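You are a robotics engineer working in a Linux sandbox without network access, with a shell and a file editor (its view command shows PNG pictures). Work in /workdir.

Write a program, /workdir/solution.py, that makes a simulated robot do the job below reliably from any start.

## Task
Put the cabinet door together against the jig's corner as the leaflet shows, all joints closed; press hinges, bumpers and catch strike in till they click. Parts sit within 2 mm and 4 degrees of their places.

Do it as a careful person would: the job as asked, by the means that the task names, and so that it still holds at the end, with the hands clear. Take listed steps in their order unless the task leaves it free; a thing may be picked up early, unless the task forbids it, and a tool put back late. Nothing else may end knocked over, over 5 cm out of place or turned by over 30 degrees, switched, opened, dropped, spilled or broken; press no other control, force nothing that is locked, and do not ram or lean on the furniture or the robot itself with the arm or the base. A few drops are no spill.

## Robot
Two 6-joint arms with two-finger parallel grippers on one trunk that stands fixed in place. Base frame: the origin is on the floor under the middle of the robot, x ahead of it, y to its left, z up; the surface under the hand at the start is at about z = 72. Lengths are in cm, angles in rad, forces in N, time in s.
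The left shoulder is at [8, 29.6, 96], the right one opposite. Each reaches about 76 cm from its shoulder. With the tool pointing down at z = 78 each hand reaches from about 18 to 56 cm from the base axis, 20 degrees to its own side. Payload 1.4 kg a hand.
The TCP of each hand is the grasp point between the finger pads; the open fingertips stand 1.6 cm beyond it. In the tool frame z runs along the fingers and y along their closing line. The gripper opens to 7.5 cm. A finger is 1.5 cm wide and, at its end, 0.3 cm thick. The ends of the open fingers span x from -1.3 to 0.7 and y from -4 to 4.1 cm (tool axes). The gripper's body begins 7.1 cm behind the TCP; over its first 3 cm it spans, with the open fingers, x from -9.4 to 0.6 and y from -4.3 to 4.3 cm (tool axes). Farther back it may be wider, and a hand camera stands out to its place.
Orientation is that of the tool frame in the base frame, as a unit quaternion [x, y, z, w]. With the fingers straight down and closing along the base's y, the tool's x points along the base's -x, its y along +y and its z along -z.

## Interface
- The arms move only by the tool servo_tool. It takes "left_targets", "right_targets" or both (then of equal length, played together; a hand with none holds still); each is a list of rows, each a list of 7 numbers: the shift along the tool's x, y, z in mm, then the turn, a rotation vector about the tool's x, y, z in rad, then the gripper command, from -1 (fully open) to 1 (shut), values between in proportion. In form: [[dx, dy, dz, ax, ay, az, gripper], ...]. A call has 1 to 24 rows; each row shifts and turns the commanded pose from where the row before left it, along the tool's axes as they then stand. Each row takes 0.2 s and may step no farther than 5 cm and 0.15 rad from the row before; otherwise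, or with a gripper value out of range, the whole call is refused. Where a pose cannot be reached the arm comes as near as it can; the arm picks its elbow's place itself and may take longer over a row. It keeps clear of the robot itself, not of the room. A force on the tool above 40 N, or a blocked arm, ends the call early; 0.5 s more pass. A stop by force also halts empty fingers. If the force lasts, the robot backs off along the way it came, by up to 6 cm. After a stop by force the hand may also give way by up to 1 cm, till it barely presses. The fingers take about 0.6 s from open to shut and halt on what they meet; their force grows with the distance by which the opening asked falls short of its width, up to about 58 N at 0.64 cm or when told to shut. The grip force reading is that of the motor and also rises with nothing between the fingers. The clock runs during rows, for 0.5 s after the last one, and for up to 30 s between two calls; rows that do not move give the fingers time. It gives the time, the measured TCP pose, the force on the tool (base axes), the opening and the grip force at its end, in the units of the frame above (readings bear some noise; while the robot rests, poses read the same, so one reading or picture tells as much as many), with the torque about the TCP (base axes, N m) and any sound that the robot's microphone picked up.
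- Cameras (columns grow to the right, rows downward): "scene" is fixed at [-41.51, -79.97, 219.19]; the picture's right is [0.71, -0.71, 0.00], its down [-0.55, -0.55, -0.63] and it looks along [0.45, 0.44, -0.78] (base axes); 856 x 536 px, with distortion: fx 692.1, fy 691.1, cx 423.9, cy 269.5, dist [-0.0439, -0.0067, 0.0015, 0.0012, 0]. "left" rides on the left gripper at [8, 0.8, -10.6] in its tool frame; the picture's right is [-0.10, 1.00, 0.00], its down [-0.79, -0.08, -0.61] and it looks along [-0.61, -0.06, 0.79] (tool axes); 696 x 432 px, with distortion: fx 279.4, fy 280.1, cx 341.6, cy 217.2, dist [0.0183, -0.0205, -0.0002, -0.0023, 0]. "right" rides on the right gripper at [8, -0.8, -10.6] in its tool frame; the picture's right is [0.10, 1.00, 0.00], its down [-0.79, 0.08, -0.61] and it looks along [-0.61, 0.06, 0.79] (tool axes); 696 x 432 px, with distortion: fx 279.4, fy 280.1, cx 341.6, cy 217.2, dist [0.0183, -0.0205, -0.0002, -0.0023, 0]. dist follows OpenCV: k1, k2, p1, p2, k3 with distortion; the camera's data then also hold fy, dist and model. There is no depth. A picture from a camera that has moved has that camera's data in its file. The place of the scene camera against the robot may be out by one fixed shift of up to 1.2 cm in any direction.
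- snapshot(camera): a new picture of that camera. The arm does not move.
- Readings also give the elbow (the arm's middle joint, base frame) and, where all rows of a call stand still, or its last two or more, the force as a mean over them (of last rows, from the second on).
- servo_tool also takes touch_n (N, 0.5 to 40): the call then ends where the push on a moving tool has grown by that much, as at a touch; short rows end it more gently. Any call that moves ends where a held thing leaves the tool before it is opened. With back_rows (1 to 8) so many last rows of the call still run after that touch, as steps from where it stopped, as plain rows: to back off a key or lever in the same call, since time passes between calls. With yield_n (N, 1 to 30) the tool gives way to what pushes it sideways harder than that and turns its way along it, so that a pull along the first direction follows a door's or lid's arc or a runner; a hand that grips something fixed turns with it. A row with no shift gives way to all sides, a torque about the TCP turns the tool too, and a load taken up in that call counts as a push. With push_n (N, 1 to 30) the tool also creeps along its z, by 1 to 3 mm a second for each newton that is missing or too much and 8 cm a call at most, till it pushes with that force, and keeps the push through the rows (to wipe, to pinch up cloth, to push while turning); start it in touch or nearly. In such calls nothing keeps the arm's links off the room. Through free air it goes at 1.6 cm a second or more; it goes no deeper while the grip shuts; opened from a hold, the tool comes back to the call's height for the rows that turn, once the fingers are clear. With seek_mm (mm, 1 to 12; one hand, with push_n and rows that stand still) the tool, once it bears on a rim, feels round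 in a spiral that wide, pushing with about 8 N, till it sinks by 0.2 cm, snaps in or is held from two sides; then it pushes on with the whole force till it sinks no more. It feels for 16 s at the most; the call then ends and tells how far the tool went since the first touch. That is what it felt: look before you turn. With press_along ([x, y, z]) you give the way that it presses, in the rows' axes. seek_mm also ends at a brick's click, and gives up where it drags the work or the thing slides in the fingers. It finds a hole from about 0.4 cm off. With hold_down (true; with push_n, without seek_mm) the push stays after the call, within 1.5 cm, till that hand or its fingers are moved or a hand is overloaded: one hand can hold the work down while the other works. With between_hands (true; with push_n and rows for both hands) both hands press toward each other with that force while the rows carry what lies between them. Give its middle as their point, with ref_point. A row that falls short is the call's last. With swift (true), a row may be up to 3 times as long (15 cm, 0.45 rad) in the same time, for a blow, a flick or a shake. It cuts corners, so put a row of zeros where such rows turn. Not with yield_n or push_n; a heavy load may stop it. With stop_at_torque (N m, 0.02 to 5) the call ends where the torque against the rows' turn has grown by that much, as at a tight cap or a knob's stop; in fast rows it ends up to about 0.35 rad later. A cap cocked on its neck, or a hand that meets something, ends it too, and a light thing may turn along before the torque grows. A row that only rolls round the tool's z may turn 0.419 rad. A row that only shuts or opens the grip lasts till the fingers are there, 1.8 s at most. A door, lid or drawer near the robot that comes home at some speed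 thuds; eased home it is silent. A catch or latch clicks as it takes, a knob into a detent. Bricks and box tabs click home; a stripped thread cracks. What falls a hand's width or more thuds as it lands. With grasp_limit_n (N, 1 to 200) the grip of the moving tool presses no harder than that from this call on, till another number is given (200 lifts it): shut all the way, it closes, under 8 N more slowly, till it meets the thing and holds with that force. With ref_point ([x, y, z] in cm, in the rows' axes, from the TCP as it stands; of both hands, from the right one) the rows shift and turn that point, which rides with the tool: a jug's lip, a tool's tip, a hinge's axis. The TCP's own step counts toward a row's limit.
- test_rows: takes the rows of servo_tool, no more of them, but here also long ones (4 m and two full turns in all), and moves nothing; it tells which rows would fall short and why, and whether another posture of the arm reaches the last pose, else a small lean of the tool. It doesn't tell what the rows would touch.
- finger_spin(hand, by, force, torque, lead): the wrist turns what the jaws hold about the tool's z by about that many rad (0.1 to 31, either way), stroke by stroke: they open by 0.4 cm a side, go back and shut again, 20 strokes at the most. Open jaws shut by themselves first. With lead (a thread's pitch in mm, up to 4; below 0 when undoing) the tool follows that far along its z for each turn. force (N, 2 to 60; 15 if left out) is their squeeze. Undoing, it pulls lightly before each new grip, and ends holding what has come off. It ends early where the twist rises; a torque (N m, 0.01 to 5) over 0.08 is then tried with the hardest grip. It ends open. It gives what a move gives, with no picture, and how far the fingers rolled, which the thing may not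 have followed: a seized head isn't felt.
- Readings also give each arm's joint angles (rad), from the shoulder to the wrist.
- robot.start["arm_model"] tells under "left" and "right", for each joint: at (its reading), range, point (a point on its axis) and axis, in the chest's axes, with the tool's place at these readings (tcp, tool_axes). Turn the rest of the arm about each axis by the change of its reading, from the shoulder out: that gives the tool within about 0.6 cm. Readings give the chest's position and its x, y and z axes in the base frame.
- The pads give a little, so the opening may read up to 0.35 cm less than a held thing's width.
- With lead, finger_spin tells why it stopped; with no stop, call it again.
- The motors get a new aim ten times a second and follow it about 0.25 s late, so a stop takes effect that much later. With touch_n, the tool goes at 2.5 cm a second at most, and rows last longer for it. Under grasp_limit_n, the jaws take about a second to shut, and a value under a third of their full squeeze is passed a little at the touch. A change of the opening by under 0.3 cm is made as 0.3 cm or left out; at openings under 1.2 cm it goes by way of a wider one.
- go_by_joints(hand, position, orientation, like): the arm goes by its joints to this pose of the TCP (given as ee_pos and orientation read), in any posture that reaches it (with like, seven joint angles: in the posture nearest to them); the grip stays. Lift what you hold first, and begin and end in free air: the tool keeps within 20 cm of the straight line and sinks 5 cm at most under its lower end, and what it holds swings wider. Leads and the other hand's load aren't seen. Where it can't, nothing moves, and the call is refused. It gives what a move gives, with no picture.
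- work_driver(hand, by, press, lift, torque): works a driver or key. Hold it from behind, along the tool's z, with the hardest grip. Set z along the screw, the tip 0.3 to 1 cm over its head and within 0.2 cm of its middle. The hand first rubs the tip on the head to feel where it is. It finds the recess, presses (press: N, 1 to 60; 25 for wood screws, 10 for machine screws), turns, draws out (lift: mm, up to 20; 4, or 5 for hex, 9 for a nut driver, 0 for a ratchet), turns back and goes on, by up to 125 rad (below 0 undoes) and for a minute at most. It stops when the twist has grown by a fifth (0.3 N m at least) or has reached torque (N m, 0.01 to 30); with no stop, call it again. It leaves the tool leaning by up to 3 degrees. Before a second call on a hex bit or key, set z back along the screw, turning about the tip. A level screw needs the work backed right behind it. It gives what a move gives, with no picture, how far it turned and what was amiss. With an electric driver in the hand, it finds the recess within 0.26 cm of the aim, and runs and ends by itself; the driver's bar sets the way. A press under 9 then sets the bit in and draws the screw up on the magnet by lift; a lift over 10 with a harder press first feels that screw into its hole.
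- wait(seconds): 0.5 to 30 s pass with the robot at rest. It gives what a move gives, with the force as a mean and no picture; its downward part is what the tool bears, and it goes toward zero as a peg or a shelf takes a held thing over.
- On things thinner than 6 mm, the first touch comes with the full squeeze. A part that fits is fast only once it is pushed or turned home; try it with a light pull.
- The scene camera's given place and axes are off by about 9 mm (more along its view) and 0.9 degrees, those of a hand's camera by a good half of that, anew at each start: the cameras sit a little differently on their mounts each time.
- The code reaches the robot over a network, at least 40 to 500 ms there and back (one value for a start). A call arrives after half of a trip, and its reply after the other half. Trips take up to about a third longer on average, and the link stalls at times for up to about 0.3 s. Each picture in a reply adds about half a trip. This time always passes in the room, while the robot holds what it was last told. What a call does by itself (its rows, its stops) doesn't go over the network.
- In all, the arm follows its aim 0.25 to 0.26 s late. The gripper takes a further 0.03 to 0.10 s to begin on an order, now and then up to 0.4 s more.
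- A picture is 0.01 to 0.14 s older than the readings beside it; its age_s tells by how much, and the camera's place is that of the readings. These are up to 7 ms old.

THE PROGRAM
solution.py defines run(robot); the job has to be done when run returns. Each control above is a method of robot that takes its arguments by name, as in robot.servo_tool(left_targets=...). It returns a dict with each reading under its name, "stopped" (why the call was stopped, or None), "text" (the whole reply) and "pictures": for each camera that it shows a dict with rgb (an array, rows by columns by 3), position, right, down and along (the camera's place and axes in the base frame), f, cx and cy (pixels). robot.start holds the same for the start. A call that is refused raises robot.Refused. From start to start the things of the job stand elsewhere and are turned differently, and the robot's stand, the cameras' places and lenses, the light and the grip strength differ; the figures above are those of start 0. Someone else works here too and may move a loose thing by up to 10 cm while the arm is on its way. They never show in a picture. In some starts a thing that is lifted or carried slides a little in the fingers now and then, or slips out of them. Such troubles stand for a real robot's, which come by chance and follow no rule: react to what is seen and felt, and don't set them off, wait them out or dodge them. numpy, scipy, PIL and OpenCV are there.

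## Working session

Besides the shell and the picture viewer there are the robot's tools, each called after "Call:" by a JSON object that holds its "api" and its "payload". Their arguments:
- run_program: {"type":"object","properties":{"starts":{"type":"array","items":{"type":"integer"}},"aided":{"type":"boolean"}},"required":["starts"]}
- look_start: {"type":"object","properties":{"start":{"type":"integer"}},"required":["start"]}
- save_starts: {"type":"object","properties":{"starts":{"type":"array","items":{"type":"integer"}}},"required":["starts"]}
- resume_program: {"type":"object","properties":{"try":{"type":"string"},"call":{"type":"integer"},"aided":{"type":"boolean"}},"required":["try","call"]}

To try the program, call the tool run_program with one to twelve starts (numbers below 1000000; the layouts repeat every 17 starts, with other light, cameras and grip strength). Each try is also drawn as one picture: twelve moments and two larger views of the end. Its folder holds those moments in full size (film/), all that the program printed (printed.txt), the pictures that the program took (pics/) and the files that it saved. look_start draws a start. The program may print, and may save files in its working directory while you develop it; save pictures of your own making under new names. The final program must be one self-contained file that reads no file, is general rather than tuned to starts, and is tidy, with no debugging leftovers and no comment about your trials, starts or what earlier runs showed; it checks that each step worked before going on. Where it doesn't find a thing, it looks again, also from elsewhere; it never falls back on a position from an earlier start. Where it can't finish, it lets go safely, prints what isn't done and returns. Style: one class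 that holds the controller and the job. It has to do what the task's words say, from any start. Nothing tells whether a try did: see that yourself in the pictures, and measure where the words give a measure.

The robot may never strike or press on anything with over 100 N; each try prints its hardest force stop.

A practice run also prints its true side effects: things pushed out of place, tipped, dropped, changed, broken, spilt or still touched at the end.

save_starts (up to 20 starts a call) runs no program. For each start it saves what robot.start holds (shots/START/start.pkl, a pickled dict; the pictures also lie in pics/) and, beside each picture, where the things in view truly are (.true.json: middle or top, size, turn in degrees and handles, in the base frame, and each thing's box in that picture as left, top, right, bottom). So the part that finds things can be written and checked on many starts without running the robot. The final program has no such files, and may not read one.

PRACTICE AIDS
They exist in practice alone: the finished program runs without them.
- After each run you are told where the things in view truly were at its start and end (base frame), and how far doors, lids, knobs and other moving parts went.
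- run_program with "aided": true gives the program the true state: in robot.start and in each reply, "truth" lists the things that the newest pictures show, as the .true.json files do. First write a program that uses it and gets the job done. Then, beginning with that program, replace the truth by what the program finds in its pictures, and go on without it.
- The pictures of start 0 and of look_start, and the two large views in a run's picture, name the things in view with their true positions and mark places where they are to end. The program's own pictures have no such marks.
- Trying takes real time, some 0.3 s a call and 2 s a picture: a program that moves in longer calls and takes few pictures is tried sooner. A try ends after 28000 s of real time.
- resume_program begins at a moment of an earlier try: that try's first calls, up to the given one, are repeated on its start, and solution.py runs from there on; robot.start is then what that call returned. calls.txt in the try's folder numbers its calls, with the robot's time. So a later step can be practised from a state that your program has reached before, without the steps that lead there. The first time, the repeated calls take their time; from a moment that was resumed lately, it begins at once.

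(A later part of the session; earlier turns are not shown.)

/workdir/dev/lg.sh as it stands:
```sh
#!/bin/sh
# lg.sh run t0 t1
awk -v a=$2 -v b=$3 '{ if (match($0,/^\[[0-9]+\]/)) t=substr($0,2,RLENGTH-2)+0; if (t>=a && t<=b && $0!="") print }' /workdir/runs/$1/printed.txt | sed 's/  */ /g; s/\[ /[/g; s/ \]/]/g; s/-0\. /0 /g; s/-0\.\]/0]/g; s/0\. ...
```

```bash
cd /workdir/dev; sh lg.sh 046_start139 0 2470 190 | grep -v "  fit\|wiggled\| press \|anchor" | head -150; cat /workdir/solution.py | head -5
```

```text
[1799] plan catch strike r 23.3 = 11.8+0.2+11.3+0.0 GOAL [-21.2 -14. 2.3] 1.0 z [0.69 0.15 -0.71] [0.18 0.68 -0.71] cam -0.7 -0.7 w 1.8 1.1 
 [1803.1] TEXT right joints allow a turn about the tool's z of: [1.571, -2.618]
 [1809.1] TEXT right joints allow a turn about the tool's z of: [2.094, -2.094]
[1812] fit catch strike 0.58 0.84 [-0.1 0.11 0 0 0 0.] [12.29 -42.05 0.3]
[1828] ground -0.2463883349517444
[1829] fit catch strike 0.41 0.51 [0.46 0.11 0 0 0 0.] [12.75 -41.94 0.05]
[1841] closed 1.63 [0.01 0.03 -0.07 0 0 0.]
[1845] fit catch strike 0.04 0.21 [-0.05 -0.01 -0.18 -0.01 0.04 0.] [12.37 -41.93 3.47]
[1845] in hand 1.63 [-0.71 0 1.24]
[1856] fit catch stile 0.71 0.71 [-0.03 0.56 0 0 0 0.] [-20.28 -13.44 0.95]
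[1860] fit catch strike 0.77 0.66 [0.03 -0.02 0.07 -0.04 0.01 0.] [-21.22 -13.92 5.46]
[1860] in hand 1.63 [-0.75 0.03 1.13]
[1870] fit catch stile 0.78 0.78 [0.09 -0.17 -0.02 0 0 0] [-20.19 -13.6 0.93]
[1870] fit catch strike 0.58 0.32 [0.15 0.56 0 0 0 0.] [-20.17 -11.37 2.68]
[1870] sticks out 0.5569568872645012
[1870] at [2.43 -0.42 0.] way [0.26 0.97 0.] turn [1.13 -0.51 0.06]
[1877] touched 0 [-0.39 0.22 0.04] -0.04
[1882] swept [0.37 -0.01 -0.39] 0.39
[1888] fingertips 1 [0.18 0.18 -0.97] 4.2
[1897] fit catch stile 0.81 0.81 [0.14 -0.27 0.05 0 0 0] [-20.14 -13.7 1.]
[1897] fit catch strike 0.97 0.73 [0.06 -0.05 0.02 0 0 0.] [-21.22 -13.49 1.92]
 [1913.3] TEXT heard: snap
CHECKPOINT h3 call 936 t 1919.9
 cpu 9 rss 276
[1920] plan bumper l inf = inf+2.7+inf+0.0 GOAL [-21.3 -1.9 1.9] 1.0 z [-0.5 -0.86 0.] [0 0 1.] cam 0.0 0.0 w 1.4 0.6 
[1920] plan bumper l inf = inf+2.7+inf+0.0 GOAL [-21.3 -1.9 1.9] 1.0 z [0.93 -0.37 0.] [0 0 1.] cam 0.0 0.0 w 1.4 0.6 
[1920] plan bumper r 31.4 = 2.0+0.0+1.4+28.0 stage [-14. -18.6 1.9] 0.0 z [0.07 0.11 -0.99] [0.11 0.07 -0.99] cam -0.1 -0.1 w 1.4 1.9 
[1935] fit bumper 0.92 0.8 [0.23 0.15 0 0 0 -0.04] [-23.77 -55.34 0.1]
[1956] ground 0.36863154393967035
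[1958] fit bumper 0.85 0.73 [-0.06 -0.19 -0.06 0 0 -0.01] [-23.83 -55.53 0.41]
[1968] closed 1.24 [-0.04 0.04 -0.04 0 0 0]
[1972] fit bumper 0.46 0.52 [0.05 0.09 0.09 0 0 0.] [-23.65 -55.55 4.49]
[1972] in hand 1.24 [1.13 0 0.84]
[1980] fit bumper 0.68 0.75 [0 0 0 0 0 0] [-13.89 -18.83 4.93]
[1980] in hand 1.24 [1.13 0 0.84]
[1986] put [-0.02 0.02 -0.01 0 0 0.]
[1992] plan bumper l 20.1 = 2.8+2.1+15.1+0.0 GOAL [-21.3 -1.9 2.3] 1.0 z [0.53 0.31 -0.79] [-0.2 -0.77 -0.61] cam 0.6 -0.8 w 1.4 1.1 
 [1995.8] TEXT left joints allow a turn about the tool's z of: [2.094, -2.269]
 [2007.6] TEXT left joints allow a turn about the tool's z of: [0.698, -3.316]
[2013] fit bumper 0.56 0.78 [-0.41 -0.28 0 0 0 0.04] [-14.48 -18.9 1.92]
[2031] ground 0.35672610196807786
[2032] fit bumper 0.61 0.62 [0 0.01 -0.03 0 0 -0.04] [-14.47 -18.89 2.24]
[2043] closed 1.24 [-0.15 0.14 -0.04 0.01 0.01 0]
[2047] fit bumper 0.77 0.69 [-0.08 -0.05 -0.02 -0.01 0.02 0.] [-14.82 -18.72 6.05]
[2047] in hand 1.24 [1.18 0.01 1.13]
[2057] fit catch stile 0.54 0.54 [-0.11 -0.06 0 0 0 -0.01] [-20.39 -13.49 0.95]
[2079] fit catch stile 0.91 0.91 [-0.07 -0.59 0 0 0 0.] [-20.35 -14.03 0.95]
[2095] fit bumper 0.65 0.8 [0.01 0 -0.01 0.01 0 0.] [-20.97 -1.78 4.9]
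[2095] in hand 1.24 [1.19 0.01 1.12]
[2103] fit catch stile 0.89 0.89 [0.11 -0.05 0.09 -0.01 0 0] [-20.24 -14.08 1.04]
[2103] fit bumper 0.63 0.81 [-0.07 -0.27 0 0 0 0.] [-21. -4.42 2.78]
[2103] sticks out 0.6186766360188747
[2103] at [-1.73 -0.73 0.] way [0.26 0.97 0.] turn [-0.16 -1.08 0.13]
[2110] touched 0 [-0.55 -0.43 0.02] -0.02
[2115] swept [0.26 -0.44 0.04] -0.04
[2118] swept [0.63 -0.47 0.02] -0.02
[2120] fit catch stile 0.93 0.93 [0.08 0.03 0.11 -0.01 0 0.] [-20.26 -13.99 1.06]
[2120] at [0.57 -0.57 -0.03] way [0.26 0.97 0.] turn [-1.11 -0.66 0.28]
[2126] touched 0 [-0.19 0.07 -0.02] -0.03
[2131] swept [0.11 -0.01 -0.59] 0.54
[2137] fingertips 0 [-0.07 -0.25 -0.97] 3.8
[2145] fit catch stile 0.71 0.71 [-0.09 -0.03 -0.14 0 0 -0.01] [-20.44 -14.06 0.81]
[2145] fit bumper 0.7 0.6 [0.07 0.02 -0.02 0 0 0.] [-21.31 -2.51 1.88]
 [2168.2] TEXT heard: snap
CHECKPOINT h4 call 1056 t 2174.3
 cpu 24 rss 276
[2174] plan bumper r 33.2 = 3.1+0.2+1.6+28.3 stage [-14. -18.6 1.9] 0.0 z [0.24 -0.1 -0.97] [0.13 -0.22 -0.97] cam -0.3 -0.3 w 1.4 1.9 
[2192] fit bumper 0.82 0.62 [0.44 -0.2 0 0 0 0.06] [-1.89 -54.88 0.1]
[2214] ground 0.19563435937262152
[2216] fit bumper 0.85 0.61 [-0.1 0.07 -0.03 0 0 0.02] [-2. -54.82 0.26]
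[2227] closed 1.24 [-0.03 0 -0.12 0 0 0.]
[2231] fit bumper 0.74 0.56 [0.09 -0.04 0.12 0 0.01 0.] [-2.02 -54.97 4.21]
[2231] in hand 1.24 [0.99 -0.01 -0.24]
[2239] fit bumper 0.85 0.67 [-0.01 0.01 -0.02 0.01 0 0.] [-13.77 -18.73 5.28]
[2239] in hand 1.24 [1. -0.02 -0.23]
[2244] put [0.1 0.11 0.15 0 0 0]
[2250] plan bumper r 20.4 = 3.1+2.1+15.1+0.0 GOAL [-21.3 -25.5 2.3] 1.0 z [-0.3 0.53 -0.79] [0 0.79 -0.61] cam 0.6 -0.8 w 1.4 0.6 
[2259] fit bumper 0.94 0.76 [0.12 -0.03 0 0 0 0.01] [-13.8 -18.55 1.92]
[2275] ground 0.3004945024733978
[2276] fit bumper 0.65 0.5 [0.05 -0.01 -0.02 0 0 -0.09] [-13.75 -18.56 2.2]
[2284] closed 1.24 [-0.03 -0.02 0.03 0 0 0]
[2288] fit bumper 0.74 0.44 [-0.05 0.04 0.01 0.01 0.01 0.] [-13.89 -18.63 6.15]
[2288] in hand 1.24 [1.29 -0.02 1.23]
[2299] fit catch stile 0.72 0.72 [0.01 0.81 0 0 0 0] [-20.34 -13.21 0.95]
[2303] fit bumper 0.4 0.57 [0.02 -0.01 -0.03 -0.02 0 0] [-21.4 -25.6 5.24]
[2303] in hand 1.24 [1.31 -0.04 1.23]
[2319] fit catch stile 0.55 0.55 [0.09 0.17 0.09 0.01 0 -0.03] [-20.24 -13.05 1.04]
[2319] fit bumper 0.07 0.2 [0 0.2 0 0 0 0.] [-20.68 -23.2 2.82]
[2319] sticks out 0.8504141376317165
[2319] at [1.32 -0.52 0] way [0.26 0.97 0.] turn [0.35 -0.2 1.63]
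[2325] touched 0 [-0.28 -0.24 0.07] -0.07
[2330] swept [0.31 -0.29 0.05] -0.05
[2333] swept [0.81 -0.32 0.03] -0.03
[2335] fit catch stile 0.57 0.57 [0.07 0.07 0.07 0 0 -0.02] [-20.27 -13.14 1.02]
[2335] at [0.9 -0.19 0.] way [0.26 0.97 0.] turn [0.72 -0.18 -0.79]
[2341] touched 0 [-0.24 0.06 0.05] -0.07
[2346] swept [0.15 -0.02 0.02] -0.04
[2349] swept [0.71 -0.1 0.05] -0.07
[2350] fit catch stile 0.58 0.58 [0.05 -0.1 0.07 0 0 -0.01] [-20.28 -13.31 1.02]
[2350] at [0.86 0 -0.01] way [0.26 0.97 0.] turn [0.75 -0.59 -0.34]
[2357] touched 0.15 [-0.52 0.14 0.14] -0.21
[2362] swept [-0.13 0.26 0.] -0.08
[2365] swept [0.33 0.14 -0.02] -0.06
[2368] swept [1.28 0.17 -0.02] -0.05
[2369] fit catch stile 0.6 0.6 [0.07 -0.06 0.04 0 0.01 -0.01] [-20.27 -13.27 0.99]
[2369] at [1.25 0.12 0.] way [0.26 0.97 0.] turn [0.66 -1.02 0.79]
[2376] touched -0.15 [-0.52 -0.01 0.12] -0.17
[2380] swept [-0.23 -0.05 -0.03] -0.02
[2383] swept [-0.21 -0.05 -0.08] 0.03
[2394] fingertips 1 [-0.07 0.25 -0.97] 3.8
[2402] fit catch stile 0.94 0.94 [0.11 -0.07 0.09 0 0 -0.03] [-20.68 -13.78 1.04]
[2402] fit bumper 0.7 0.56 [-0.01 0.02 -0.06 0 0 0.] [-21.79 -25.19 1.84]
 [2418.8] TEXT heard: snap
CHECKPOINT h5 call 1181 t 2424.9
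 cpu 34 rss 276
[2446] fit catch stile 0.76 0.76 [0.07 -0.35 0 0 0 -0.03] [-20.73 -14.06 0.95]
[2446] SEATED catch stile [-0.48 -0.06 0 0 0 -1.44]
[2458] fit catch stile 0.98 0.98 [-0.06 0 0 0 0 0] [-20.79 -14.06 0.95]
[2458] SEATED catch stile [-0.54 -0.06 0 0 0 -1.54]
[2470] fit hinge stile 0.9 0.9 [-0.05 -0.03 0 0 0 0.] [-2.8 -14.03 0.95]
[2470] push hinge stile [0 1. 0.] right cost 5.5 tool [0.31 0.19 -0.93] [-0.93 0.25 -0.26] aside 0 travel 0.03
import sys; sys.path.insert(0,'/workdir/dev')
from devrun import *
def run(robot):
    j=restore('/workdir/runs/045_start139/ck_h2.pkl',robot); keep(j)
    try:
```

```bash
cd /workdir; ls; ls dev dev/src; cat dev/build.sh; cat dev/devrun.py; wc -l dev/src/*; cat solution.py
```

```text
dev
pics
runs
shots
solution.py
start0
v
dev:
__pycache__
a1.py
an1.py
an2.py
ba0.py
ba1.py
bu1.py
build.sh
bund.pkl
c1.py
c2.py
c3.py
c42.py
cache
cam.py
core0.py
d1.py
d2.py
d3.py
d4.py
d5.py
data.py
devbot.py
devrun.py
door.py
door_old.py
e.py
e1.pkl
e1.py
e2.pkl
e2.py
e3.py
e4.py
e41.py
e42.py
e43.py
e44.py
e45.py
e46.py
e47.py
e48.py
e49.py
e5.py
e50.py
e51.py
e52.py
e53.py
e54.py
e6.py
e60.py
e61.py
e62.py
e63.py
e64.py
e65.py
e66.py
e67.py
e68.py
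e69.py
e70.py
e71.py
e72.py
ed.py
eq.pkl
ev1.py
ev2.py
f1.py
f2.py
f3.py
fin2.py
fin3.py
finger.py
fingers.pkl
fit0.py
g1.py
g2.py
g3.py
g4.py
g5.py
g6.py
g7.py
gr1.py
gr2.py
gr3.py
h0.pkl
h1.py
h2.py
h3.py
h4.py
h5.py
h6.py
h7.py
h8.py
ins.sh
ins2.py
jig0.pkl
k1.py
kin.py
lay.pkl
lay.py
lg.sh
m1.py
m2.py
m3.py
m4.py
m5.py
m6.py
m7.py
m8.py
m9.py
mem.py
mont.py
o1.txt
o2.txt
o3.txt
o4.txt
p1.py
p2.py
p3.py
p4.py
p5.py
p6.py
proxy.py
q1.py
q2.py
q3.py
q4.py
q5.py
q6.py
q7.py
q8.py
r1.py
r2.py
r3.py
s1.py
src
src_bak1
src_bak10
src_bak11
src_bak12
src_bak13
src_bak14
src_bak2
src_bak3
src_bak4
src_bak5
src_bak6
src_bak7
src_bak8
src_bak9
stub_whole.py
t1.py
t10.py
t11.py
t2.py
t3.py
t4.py
t5.py
t6.py
t7.py
t8.py
t9.py
v1.py
v2.py
v3.py
view.py
w1.pkl
w1.txt
w2.pkl
w2.txt
wide.py
z1.py
z2.py
z3.py

dev/src:
00_head.py
10_robot.py
15_parts.py
20_pictures.py
25_fit.py
30_find.py
40_plan.py
50_class.py
60_handle.py
99_run.py
cat /workdir/dev/src/*.py > /workdir/dev/door.py
import os; os.environ['OPENBLAS_NUM_THREADS']='1'
import pickle,time,sys,io,json,zlib
import numpy as np,cv2
cv2.setNumThreads(1)
import door
from door import *
np.set_printoptions(precision=2,suppress=True,linewidth=220)
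KINDS={v.name:v for v in vars(door).values() if isinstance(v,SimpleNamespace) and hasattr(v,'pieces')}
T0=time.time();LIMIT=[8500];SEEN={}
class Late(BaseException): pass
class Rec:
    def __init__(s,robot,n=0):
        s._r=robot; s.start=robot.start; s.Refused=robot.Refused; s.n=n; s.log=[]
    def __getattr__(s,name):
        f=getattr(s._r,name)
        def g(**kw):
            if time.time()-T0>LIMIT[0]: LIMIT[0]=1e9; raise Late
            r=f(**kw); s.n+=1
            odd=[l for l in r.get('text','').split('\n') if l and name!='snapshot' and not l.startswith(('stops so far','left_','right_','chest ','time'))]
            odd=[l for l in odd if SEEN.setdefault(l[:14],[]).append(0) or len(SEEN[l[:14]])<3 or any(w in l for w in ('heard','stopped','reach','commanded','short'))]
            if odd: print('  [%s] TEXT'%r.get('time'),' | '.join(odd)[:300])
            return r
        return g
class P(pickle.Pickler):
    def persistent_id(s,o):
        if isinstance(o,SimpleNamespace) and hasattr(o,'pieces') and KINDS.get(getattr(o,'name',0)) is o: return o.name
        if isinstance(o,Rec): return 'robot'
class U(pickle.Unpickler):
    def persistent_load(s,i): return None if i=='robot' else KINDS[i]
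def dump(o,f):
    with open(f,'wb') as h: P(h).dump(o)
def undump(f): return U(open(f,'rb')).load()
def save(job,name):
    d=dict(job.__dict__); d.pop('troubles'); d['reply']={k:v for k,v in d['reply'].items() if k!='pictures'}
    if name!='cal':
        for a in job.arms: a.views=[]
    dump((job.robot.n,d),f'ck_{name}.pkl'); print('CHECKPOINT',name,'call',job.robot.n,'t',job.reply.get('time'))
def restore(path,robot,cls=DoorJob):
    n,d=undump(path); job=cls.__new__(cls); job.__dict__.update(d); job.robot=Rec(robot,n) if robot is not None else None
    for a in job.arms:
        for k,v in dict(force=np.zeros(3),point=FINGERTIP,origin=None).items(): a.__dict__.setdefault(k,v)
    job.__dict__.setdefault('surveyed',True); job.__dict__.setdefault('clicks',0); job.__dict__.setdefault('pops',0); job.__dict__.setdefault('step',None)
    job.__dict__.setdefault('anchors',job.things[:1])
    for t in job.things: t.__dict__.setdefault('riders',[]); t.__dict__.setdefault('home',False); t.__dict__.setdefault('tried',[]); t.__dict__.setdefault('clicked',False)
    for t in job.things:
        if 'goal' not in t.__dict__: t.goal=min((g for k,g,_,_ in DOOR if k is t.kind),key=lambda g:length((g-t.pose)[:3,3]),default=None) if t.home else None
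    job.troubles=(RuntimeError,ValueError,cv2.error)+((robot.Refused,) if robot is not None else ())
    if robot is not None: job.read(robot.start)
    return job
def layout(robot):
    """which of the 17 layouts, by the folder's name"""
    i=int(os.getcwd().split('start')[-1])%17
    return i,pickle.load(open('/workdir/dev/lay.pkl','rb'))[i]
def things(j):
    for t in j.things[2:]: print('  ',t.kind.name,apply(t.pose,[t.kind.middle])[0],'z',t.pose[:3,2],'yaw %.0f'%np.degrees(np.arctan2(t.pose[1,1],t.pose[0,1])))
def door7(robot):
    j=restore('/workdir/runs/022_start7/ck_d.pkl',robot);k=restore('/workdir/runs/025_start7/ck_cal.pkl',None)
    j.wall=k.wall;j.clutter=k.clutter;j.things+=[t for t in k.things if t.kind.rims is None]
    j.all(CATCH_STILE)[0].pose=pose([-20.25,-14,.95]);j.all(HINGE_STILE)[0].pose=pose([-2.75,-14,.95])
    return j
def ck(j,name): j.read(j.robot.wait(seconds=.5)); save(j,name)
def keep(j):
    """keeps the data of all views; the pictures are in pics/"""
    snap=DoorJob.snapshot
    def s(self,arm):
        v=snap(self,arm)
        with open('views.pkl','ab') as h: P(h).dump(({k:x for k,x in vars(v).items() if k not in('rgb','tones','clear')},arm.bench,arm.mount,[(t.kind,t.pose.copy(),t.home) for t in self.things],self.reply['time']))
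        return v
    DoorJob.snapshot=s
    def note(self,*w):
        print(f"[{self.reply['time']:.0f}]",*w)
        if w[0]=='FAILED' and 'RuntimeError' not in w[1]: traceback.print_exc(file=sys.stdout)
    DoorJob.note=note
    DoorJob.checkpoint=lambda self,name:(ck(self,name),print('  cpu %.0f rss %d'%(time.process_time(),resource.getrusage(0).ru_maxrss//1024)),things(self) if name in('cal','x') else 0)
import resource,glob,traceback
def views(run):
    """[(view,things,time)], pictures loaded on demand by load(view)"""
    out=[];h=open(f'/workdir/runs/{run}/views.pkl','rb')
    pics=sorted(glob.glob(f'/workdir/runs/{run}/pics/*.png'),key=lambda f:int(f.split('/')[-1].split('_')[0]))
    while True:
        try: d,bench,mount,ts,t=U(h).load()
        except EOFError: break
        v=SimpleNamespace(**d,bench=bench,mount=mount,time=t,things=[SimpleNamespace(kind=k,pose=f,home=o,riders=[],tried=[]) for k,f,o in ts]);out.append(v)
    for v,f in zip(out[::-1],pics[::-1]): v.file=f
    return out
def load(v):
    if not hasattr(v,'rgb'):
        v.rgb=cv2.imread(v.file)[:,:,::-1].copy();v.clear=clear_of_gripper(v,v.mount)
        if v.bench is not None: v.tones=toned(v.rgb,v.bench)
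    return v
def whole(robot):
    j=DoorJob(Rec(robot)); keep(j)
    try: j.run()
    except (Exception,Late):
        traceback.print_exc(file=sys.stdout); ck(j,'crash')
    print('\n'*40+'END cpu %.0f wall %.0f'%(time.process_time(),time.time()-T0),'home',''.join(t.kind.name[0] for t in j.things if t.home))
    81 dev/src/00_head.py
   159 dev/src/10_robot.py
   127 dev/src/15_parts.py
   247 dev/src/20_pictures.py
   140 dev/src/25_fit.py
   277 dev/src/30_find.py
   201 dev/src/40_plan.py
   202 dev/src/50_class.py
   907 dev/src/60_handle.py
     4 dev/src/99_run.py
  2345 total
import sys; sys.path.insert(0,'/workdir/dev')
from devrun import *
def run(robot):
    j=restore('/workdir/runs/045_start139/ck_h2.pkl',robot); keep(j)
    try:
        j.fit_hardware(); j.close_up()
        for a in j.arms: j.park(a)
    except (Exception,Late):
        traceback.print_exc(file=sys.stdout)
    print('\n'*40+'END',j.clicks,j.pops)
```

```bash
cd /workdir/dev; cp -r src src_bak15; cat src/50_class.py; cat src/99_run.py
```

```text
# ---------------------------------------------------------------- the job

# Where the left hand looks from at first (x, y, z, yaw, pitch, lean); the right one does the same 50 cm to the right.
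SURVEY = np.array([[30, 50, 86, 15, -8, 0], [45, 50, 87, 0, 25, 0], [40, 44, 86, -50, 10, 0], [30, 36, 92, -10, -20, 25],
                   [45, 28, 90, 0, 15, 0], [42, 20, 86, 40, 35, 0], [46, 12, 88, -15, 20, -20], [32, 12, 87, -65, -10, 0],
                   [28, 22, 88, 0, -22, 0], [36, 30, 88, 65, -5, 0], [40, 38, 86, -15, 42, -15]])
SWEEP = np.array([[-15, 20, 0], [8, 20, 0], [-13, -14, 0], [8, -38, 0], [10, -54, 0], [-2, -56, 0], [-15, -54, 0]])
RAY = unit(np.array([-8, 0, 11.6]))  # in the tool's axes, the line of sight to the fingertips
SIGHT = np.array([-0.33, 0, 0.944])  # in the tool's axes, the line of sight that passes just under the fingertips
BENCH_LOW, BENCH_HIGH = np.array([-28, -67]), np.array([20, 31])
PATIENCE = 4500  # seconds after which a step that fails is not begun anew


class DoorJob:
    def __init__(self, robot):
        self.robot, self.clicks, self.pops, self.step = robot, 0, 0, None
        self.troubles = RuntimeError, ValueError, cv2.error, robot.Refused
        self.arms = self.left, self.right = [SimpleNamespace(
            hand=hand, state=np.r_[JOINT_ERRORS.ravel(), np.zeros(12)], mount=drawn_mount(hand), bench=None, joints=None,
            drift=np.zeros(6), lead=np.zeros(6), trim=np.zeros(6), force=np.zeros(3), point=FINGERTIP, asked=FULL_OPENING,
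            held=None, grasp=None, origin=None, parked=False)
            for hand in HANDS]
        self.read(robot.start)
        for arm in self.arms:
            arm.command = arm.reading
        self.things, self.anchors, self.wall, self.surveyed = [], [], None, False
        self.clutter = np.full(np.round((MAP_HIGH - MAP_LOW) / CELL).astype(int), BENCH, np.float32)

    # ------------------------------------------------------------ controller

    def read(self, reply):
        """Takes in a reply. The joints' readings are coarser than the tool's, so they are worked out from that."""
        for arm in self.arms:
            hand = arm.hand
            reading = pose(reply[f"{hand}_ee_pos"], Rotation.from_quat(reply[f"{hand}_orientation"]).as_rotvec())
            by_joints = forward(hand, np.delete(reply[f"{hand}_joint angles"], 2))[-1]
            arm.reading = nudged(reading, twist_between(reading, by_joints) * np.repeat([0, 0.5], 3))
            joints = inverse(hand, arm.reading)
            if arm.joints is not None:
                arm.drift = np.clip(arm.drift + (joints - arm.joints) / 0.004, -1, 1)
            arm.joints, arm.terms = joints, error_terms(arm, joints, arm.force)
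            arm.tool = true_frames(hand, arm.state, joints, arm.terms)[-1]
            arm.opening = reply[f"{hand}_opening"]
            if arm.held:
                arm.held.pose = arm.tool @ inv(arm.grasp)
        self.reply = reply
        heard = reply.get("text", "").partition("heard:")[2].partition("\n")[0]
        self.clicks += "snap" in heard or "click" in heard
        self.pops += "pop" in heard

    def play(self, *moves, **options):
        """Plays paths of commanded poses, given as (arm, path); true if nothing stopped them."""
        rows = {}
        for arm, path in moves:
            steps = inv(np.concatenate([[arm.command], path[:-1]])) @ path
            grip = np.full(len(path), 1 - 2 * arm.asked / FULL_OPENING)
            rows[f"{arm.hand}_targets"] = np.column_stack([10 * steps[:, :3, 3], rotvec(steps), grip]).tolist()
        for first in range(0, len(path), 24):
            self.read(self.robot.servo_tool(**{key: part[first:first + 24] for key, part in rows.items()}, **options))
            stopped = (self.reply["stopped"] or any(words in self.reply["text"] for words in ("out of reach", "commanded pose"))
                       or any(arm.held and arm.opening < 0.5 for arm, _ in moves))
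            if stopped:
                self.note("STOPPED", self.reply["stopped"])
                break
        for arm, path in moves:
            arm.command = path[-1]
            if stopped:
                self.anchor(arm)
        return not stopped

    def anchor(self, arm):
        """Makes the commanded pose known again after a call that was cut short, by setting it to where the tool is."""
        arm.command, arm.lead, arm.force = arm.reading, np.zeros(6), np.zeros(3)
        try:
            self.read(self.robot.go_by_joints(
                hand=arm.hand, position=arm.reading[:3, 3].tolist(), like=list(self.reply[f"{arm.hand}_joint angles"]),
                orientation=Rotation.from_matrix(arm.reading[:3, :3]).as_quat().tolist()))
        except self.robot.Refused as error:
            self.note("anchor refused", error)
            arm.trim = np.zeros(6)

    def commands(self, arm, path, force):
        """What to command so that the tool truly follows a path and comes to exert a force: the joints are soft."""
        joints, forces = joints_for(arm, path), np.linspace(arm.force, force, len(path))
        joints -= (error_terms(arm, joints, forces)[:, 1:] * arm.state[6:18].reshape(2, 6)).sum(1)
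        give = bearing(arm, forward(arm.hand, joints), forces) / STIFFNESS
        for step, target in zip(np.diff(joints, axis=0), joints[1:]):
            arm.lead = np.clip(arm.lead + 3 * step, -FRICTION, FRICTION)
            target += arm.lead + arm.trim
        arm.force = np.array(force, float)
        return forward(arm.hand, np.clip(joints + give, *LIMITS + [[0.01], [-0.01]])[1:])[:, -1]

    def move(self, *ways, pace=4.0, force=(0, 0, 0), **options):
        """Moves each arm through its true poses, given as (arm, pose, ...), at so many cm a row; true unless stopped."""
        paths = [[arm.tool] for arm, *_ in ways]
        for leg in range(1, len(ways[0])):
            for count in itertools.count(1 + int(length((force - ways[0][0].force) * [1, 1, 0.25]))):
                parts = [between(way[0], path[-1], way[leg], eased(count)) for way, path in zip(ways, paths)]
                steps = np.concatenate([inv(part[:-1]) @ part[1:] for part in parts])
                swings = np.concatenate([np.diff(joints_for(way[0], part)[:, :4], axis=0) for way, part in zip(ways, parts)])
                turn = max(length(rotvec(steps)).max(), np.abs(swings).max())
                if length(steps[:, :3, 3]).max() <= pace and turn <= min(0.12, pace / 15) or count > 70:
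                    break
            for path, part in zip(paths, parts):
                path.extend(part[1:])
        moves = [(way[0], self.commands(way[0], np.array(path), force)) for way, path in zip(ways, paths)]
        moves = [(arm, np.concatenate([path, path[[-1, -1]]])) for arm, path in moves]
        for arm, _ in moves:
            arm.parked = False
        return self.play(*((arm, reachable_steps(arm.command, path)) for arm, path in moves), **options)

    def settle(self, arm, goal, tolerance=0.12):
        """Corrects a free arm till its tool is at the goal; returns how far off it stays."""
        for _ in range(6):
            error = twist_between(arm.tool, goal)
            if length(error * np.repeat([1, 4], 3)) < tolerance or length(error[:3]) > 1.5:
                break
            arm.trim = np.clip(arm.trim + 0.55 * (joints_for(arm, goal) - joints_for(arm, arm.tool)), -0.04, 0.04)
            self.move((arm, goal))
        return length(arm.tool[:3, 3] - goal[:3, 3])

    def set_fingers(self, opening, *arms, **options):
        for arm in arms:
            arm.asked = float(np.clip(opening, 0, FULL_OPENING))
        self.play(*((arm, np.array([arm.command] * 3)) for arm in arms), **options)

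    def rest(self, arm):
        for _ in range(4):
            before = arm.reading
            self.read(self.robot.wait(seconds=0.5))
            if length(before[:3, 3] - arm.reading[:3, 3]) < 0.1:
                break
            self.note("restless", length(before[:3, 3] - arm.reading[:3, 3]))

    def snapshot(self, arm):
        """A view from a hand's camera, once the arm has come to rest."""
        self.rest(arm)
        picture = self.robot.snapshot(camera=arm.hand)["pictures"][arm.hand]
        lens = np.array([[picture["f"], 0, picture["cx"] - 0.5], [0, picture["fy"], picture["cy"] - 0.5], [0, 0, 1]])
        view = SimpleNamespace(hand=arm.hand, rgb=picture["rgb"], lens=lens, distortion=np.array(picture["dist"], float),
                               joints=arm.joints, terms=arm.terms, opening=arm.opening, pose=arm.tool @ arm.mount)
        view.clear = clear_of_gripper(view, arm.mount)
        if arm.bench is not None:
            view.tones = toned(view.rgb, arm.bench)
        return view

    # ------------------------------------------------------------ calibration and survey

    def calibrate_cameras(self):
        """Finds how each camera sits on its hand, by the fingers' outline against the wall."""
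        least = dict.fromkeys(HANDS, np.inf)
        for height, pitch in ((104, 68), (110, 80), (101, 58)):
            self.move((self.left, aimed(40, 40, height, 0, pitch)), (self.right, aimed(40, -25, height, 0, pitch)))
            views = []
            for opening in (FULL_OPENING, 4):
                self.set_fingers(opening, *self.arms)
                views.append([self.snapshot(arm) for arm in self.arms])
            for arm, own in zip(self.arms, zip(*views)):
                twist, misfit = mount_from_fingers(arm.hand, own)
                self.note("fingers", arm.hand, round(misfit, 2))
                if misfit < least[arm.hand]:
                    least[arm.hand], arm.state[18:24], arm.mount = misfit, twist, nudged(drawn_mount(arm.hand), twist)
            if max(least.values()) < 0.6:
                break

    def calibrate_arms(self):
        """Finds each arm's errors and the jig, whose frame is the world from here on."""
        self.set_fingers(0, *self.arms)
        for shift in ([0, 0, 0], [1, -4, 3], [-2, 4, 5]):
            views = []
            for stand in pose(shift) @ np.array([aimed(*row) for row in SURVEY]):
                self.move((self.left, stand), (self.right, pose(-50 * Y) @ stand))
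                views.append([self.snapshot(arm) for arm in self.arms])
                if all(self.locate_jig(arm, list(own)) for arm, own in zip(self.arms, zip(*views))):
                    for arm in self.arms:
                        self.register(arm)
                    return
        raise RuntimeError("the jig isn't seen")

    def locate_jig(self, arm, views):
        """Works out an arm's errors from its views of the bench; true if they then show the jig."""
        arm.views = views
        arm.prior, arm.information = calibration(views, arm.state[18:24], 73)
        for view, camera in zip(views, modelled_cameras(views, arm.prior)[0]):
            view.pose = camera
        side = 25 * HANDS[arm.hand]
        arm.bench = bench_tone(views, plane([25, side - 30], [62, side + 30], 0.7, 72))
        for view in views:
            view.tones = toned(view.rgb, arm.bench)
        jig, share = find_jig(views)
        self.note("jig", arm.hand, round(share, 2), jig[:3, 3])
        arm.prior[24:30] = np.r_[inv(jig)[:3, 3], rotvec(inv(jig))]
        arm.information[24:30, 24:30] = np.diag(np.repeat([1, 0.015], 3) ** -2)
        return share > 0.5

    def register(self, arm, boards=()):
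        """Improves an arm's calibration by the edges of the jig and of these boards in its first views."""
        things = [(JIG, np.eye(4), np.zeros((0, 6)))] + [(thing.kind, thing.pose, freedom_of(thing.kind, thing.pose)) for thing in boards]
        state = registration(arm.views, arm.prior, arm.information, things)
        arm.state, arm.mount = state[:30], nudged(drawn_mount(arm.hand), state[18:24])
        self.read(self.reply)


def run(robot):
    DoorJob(robot).run()
```

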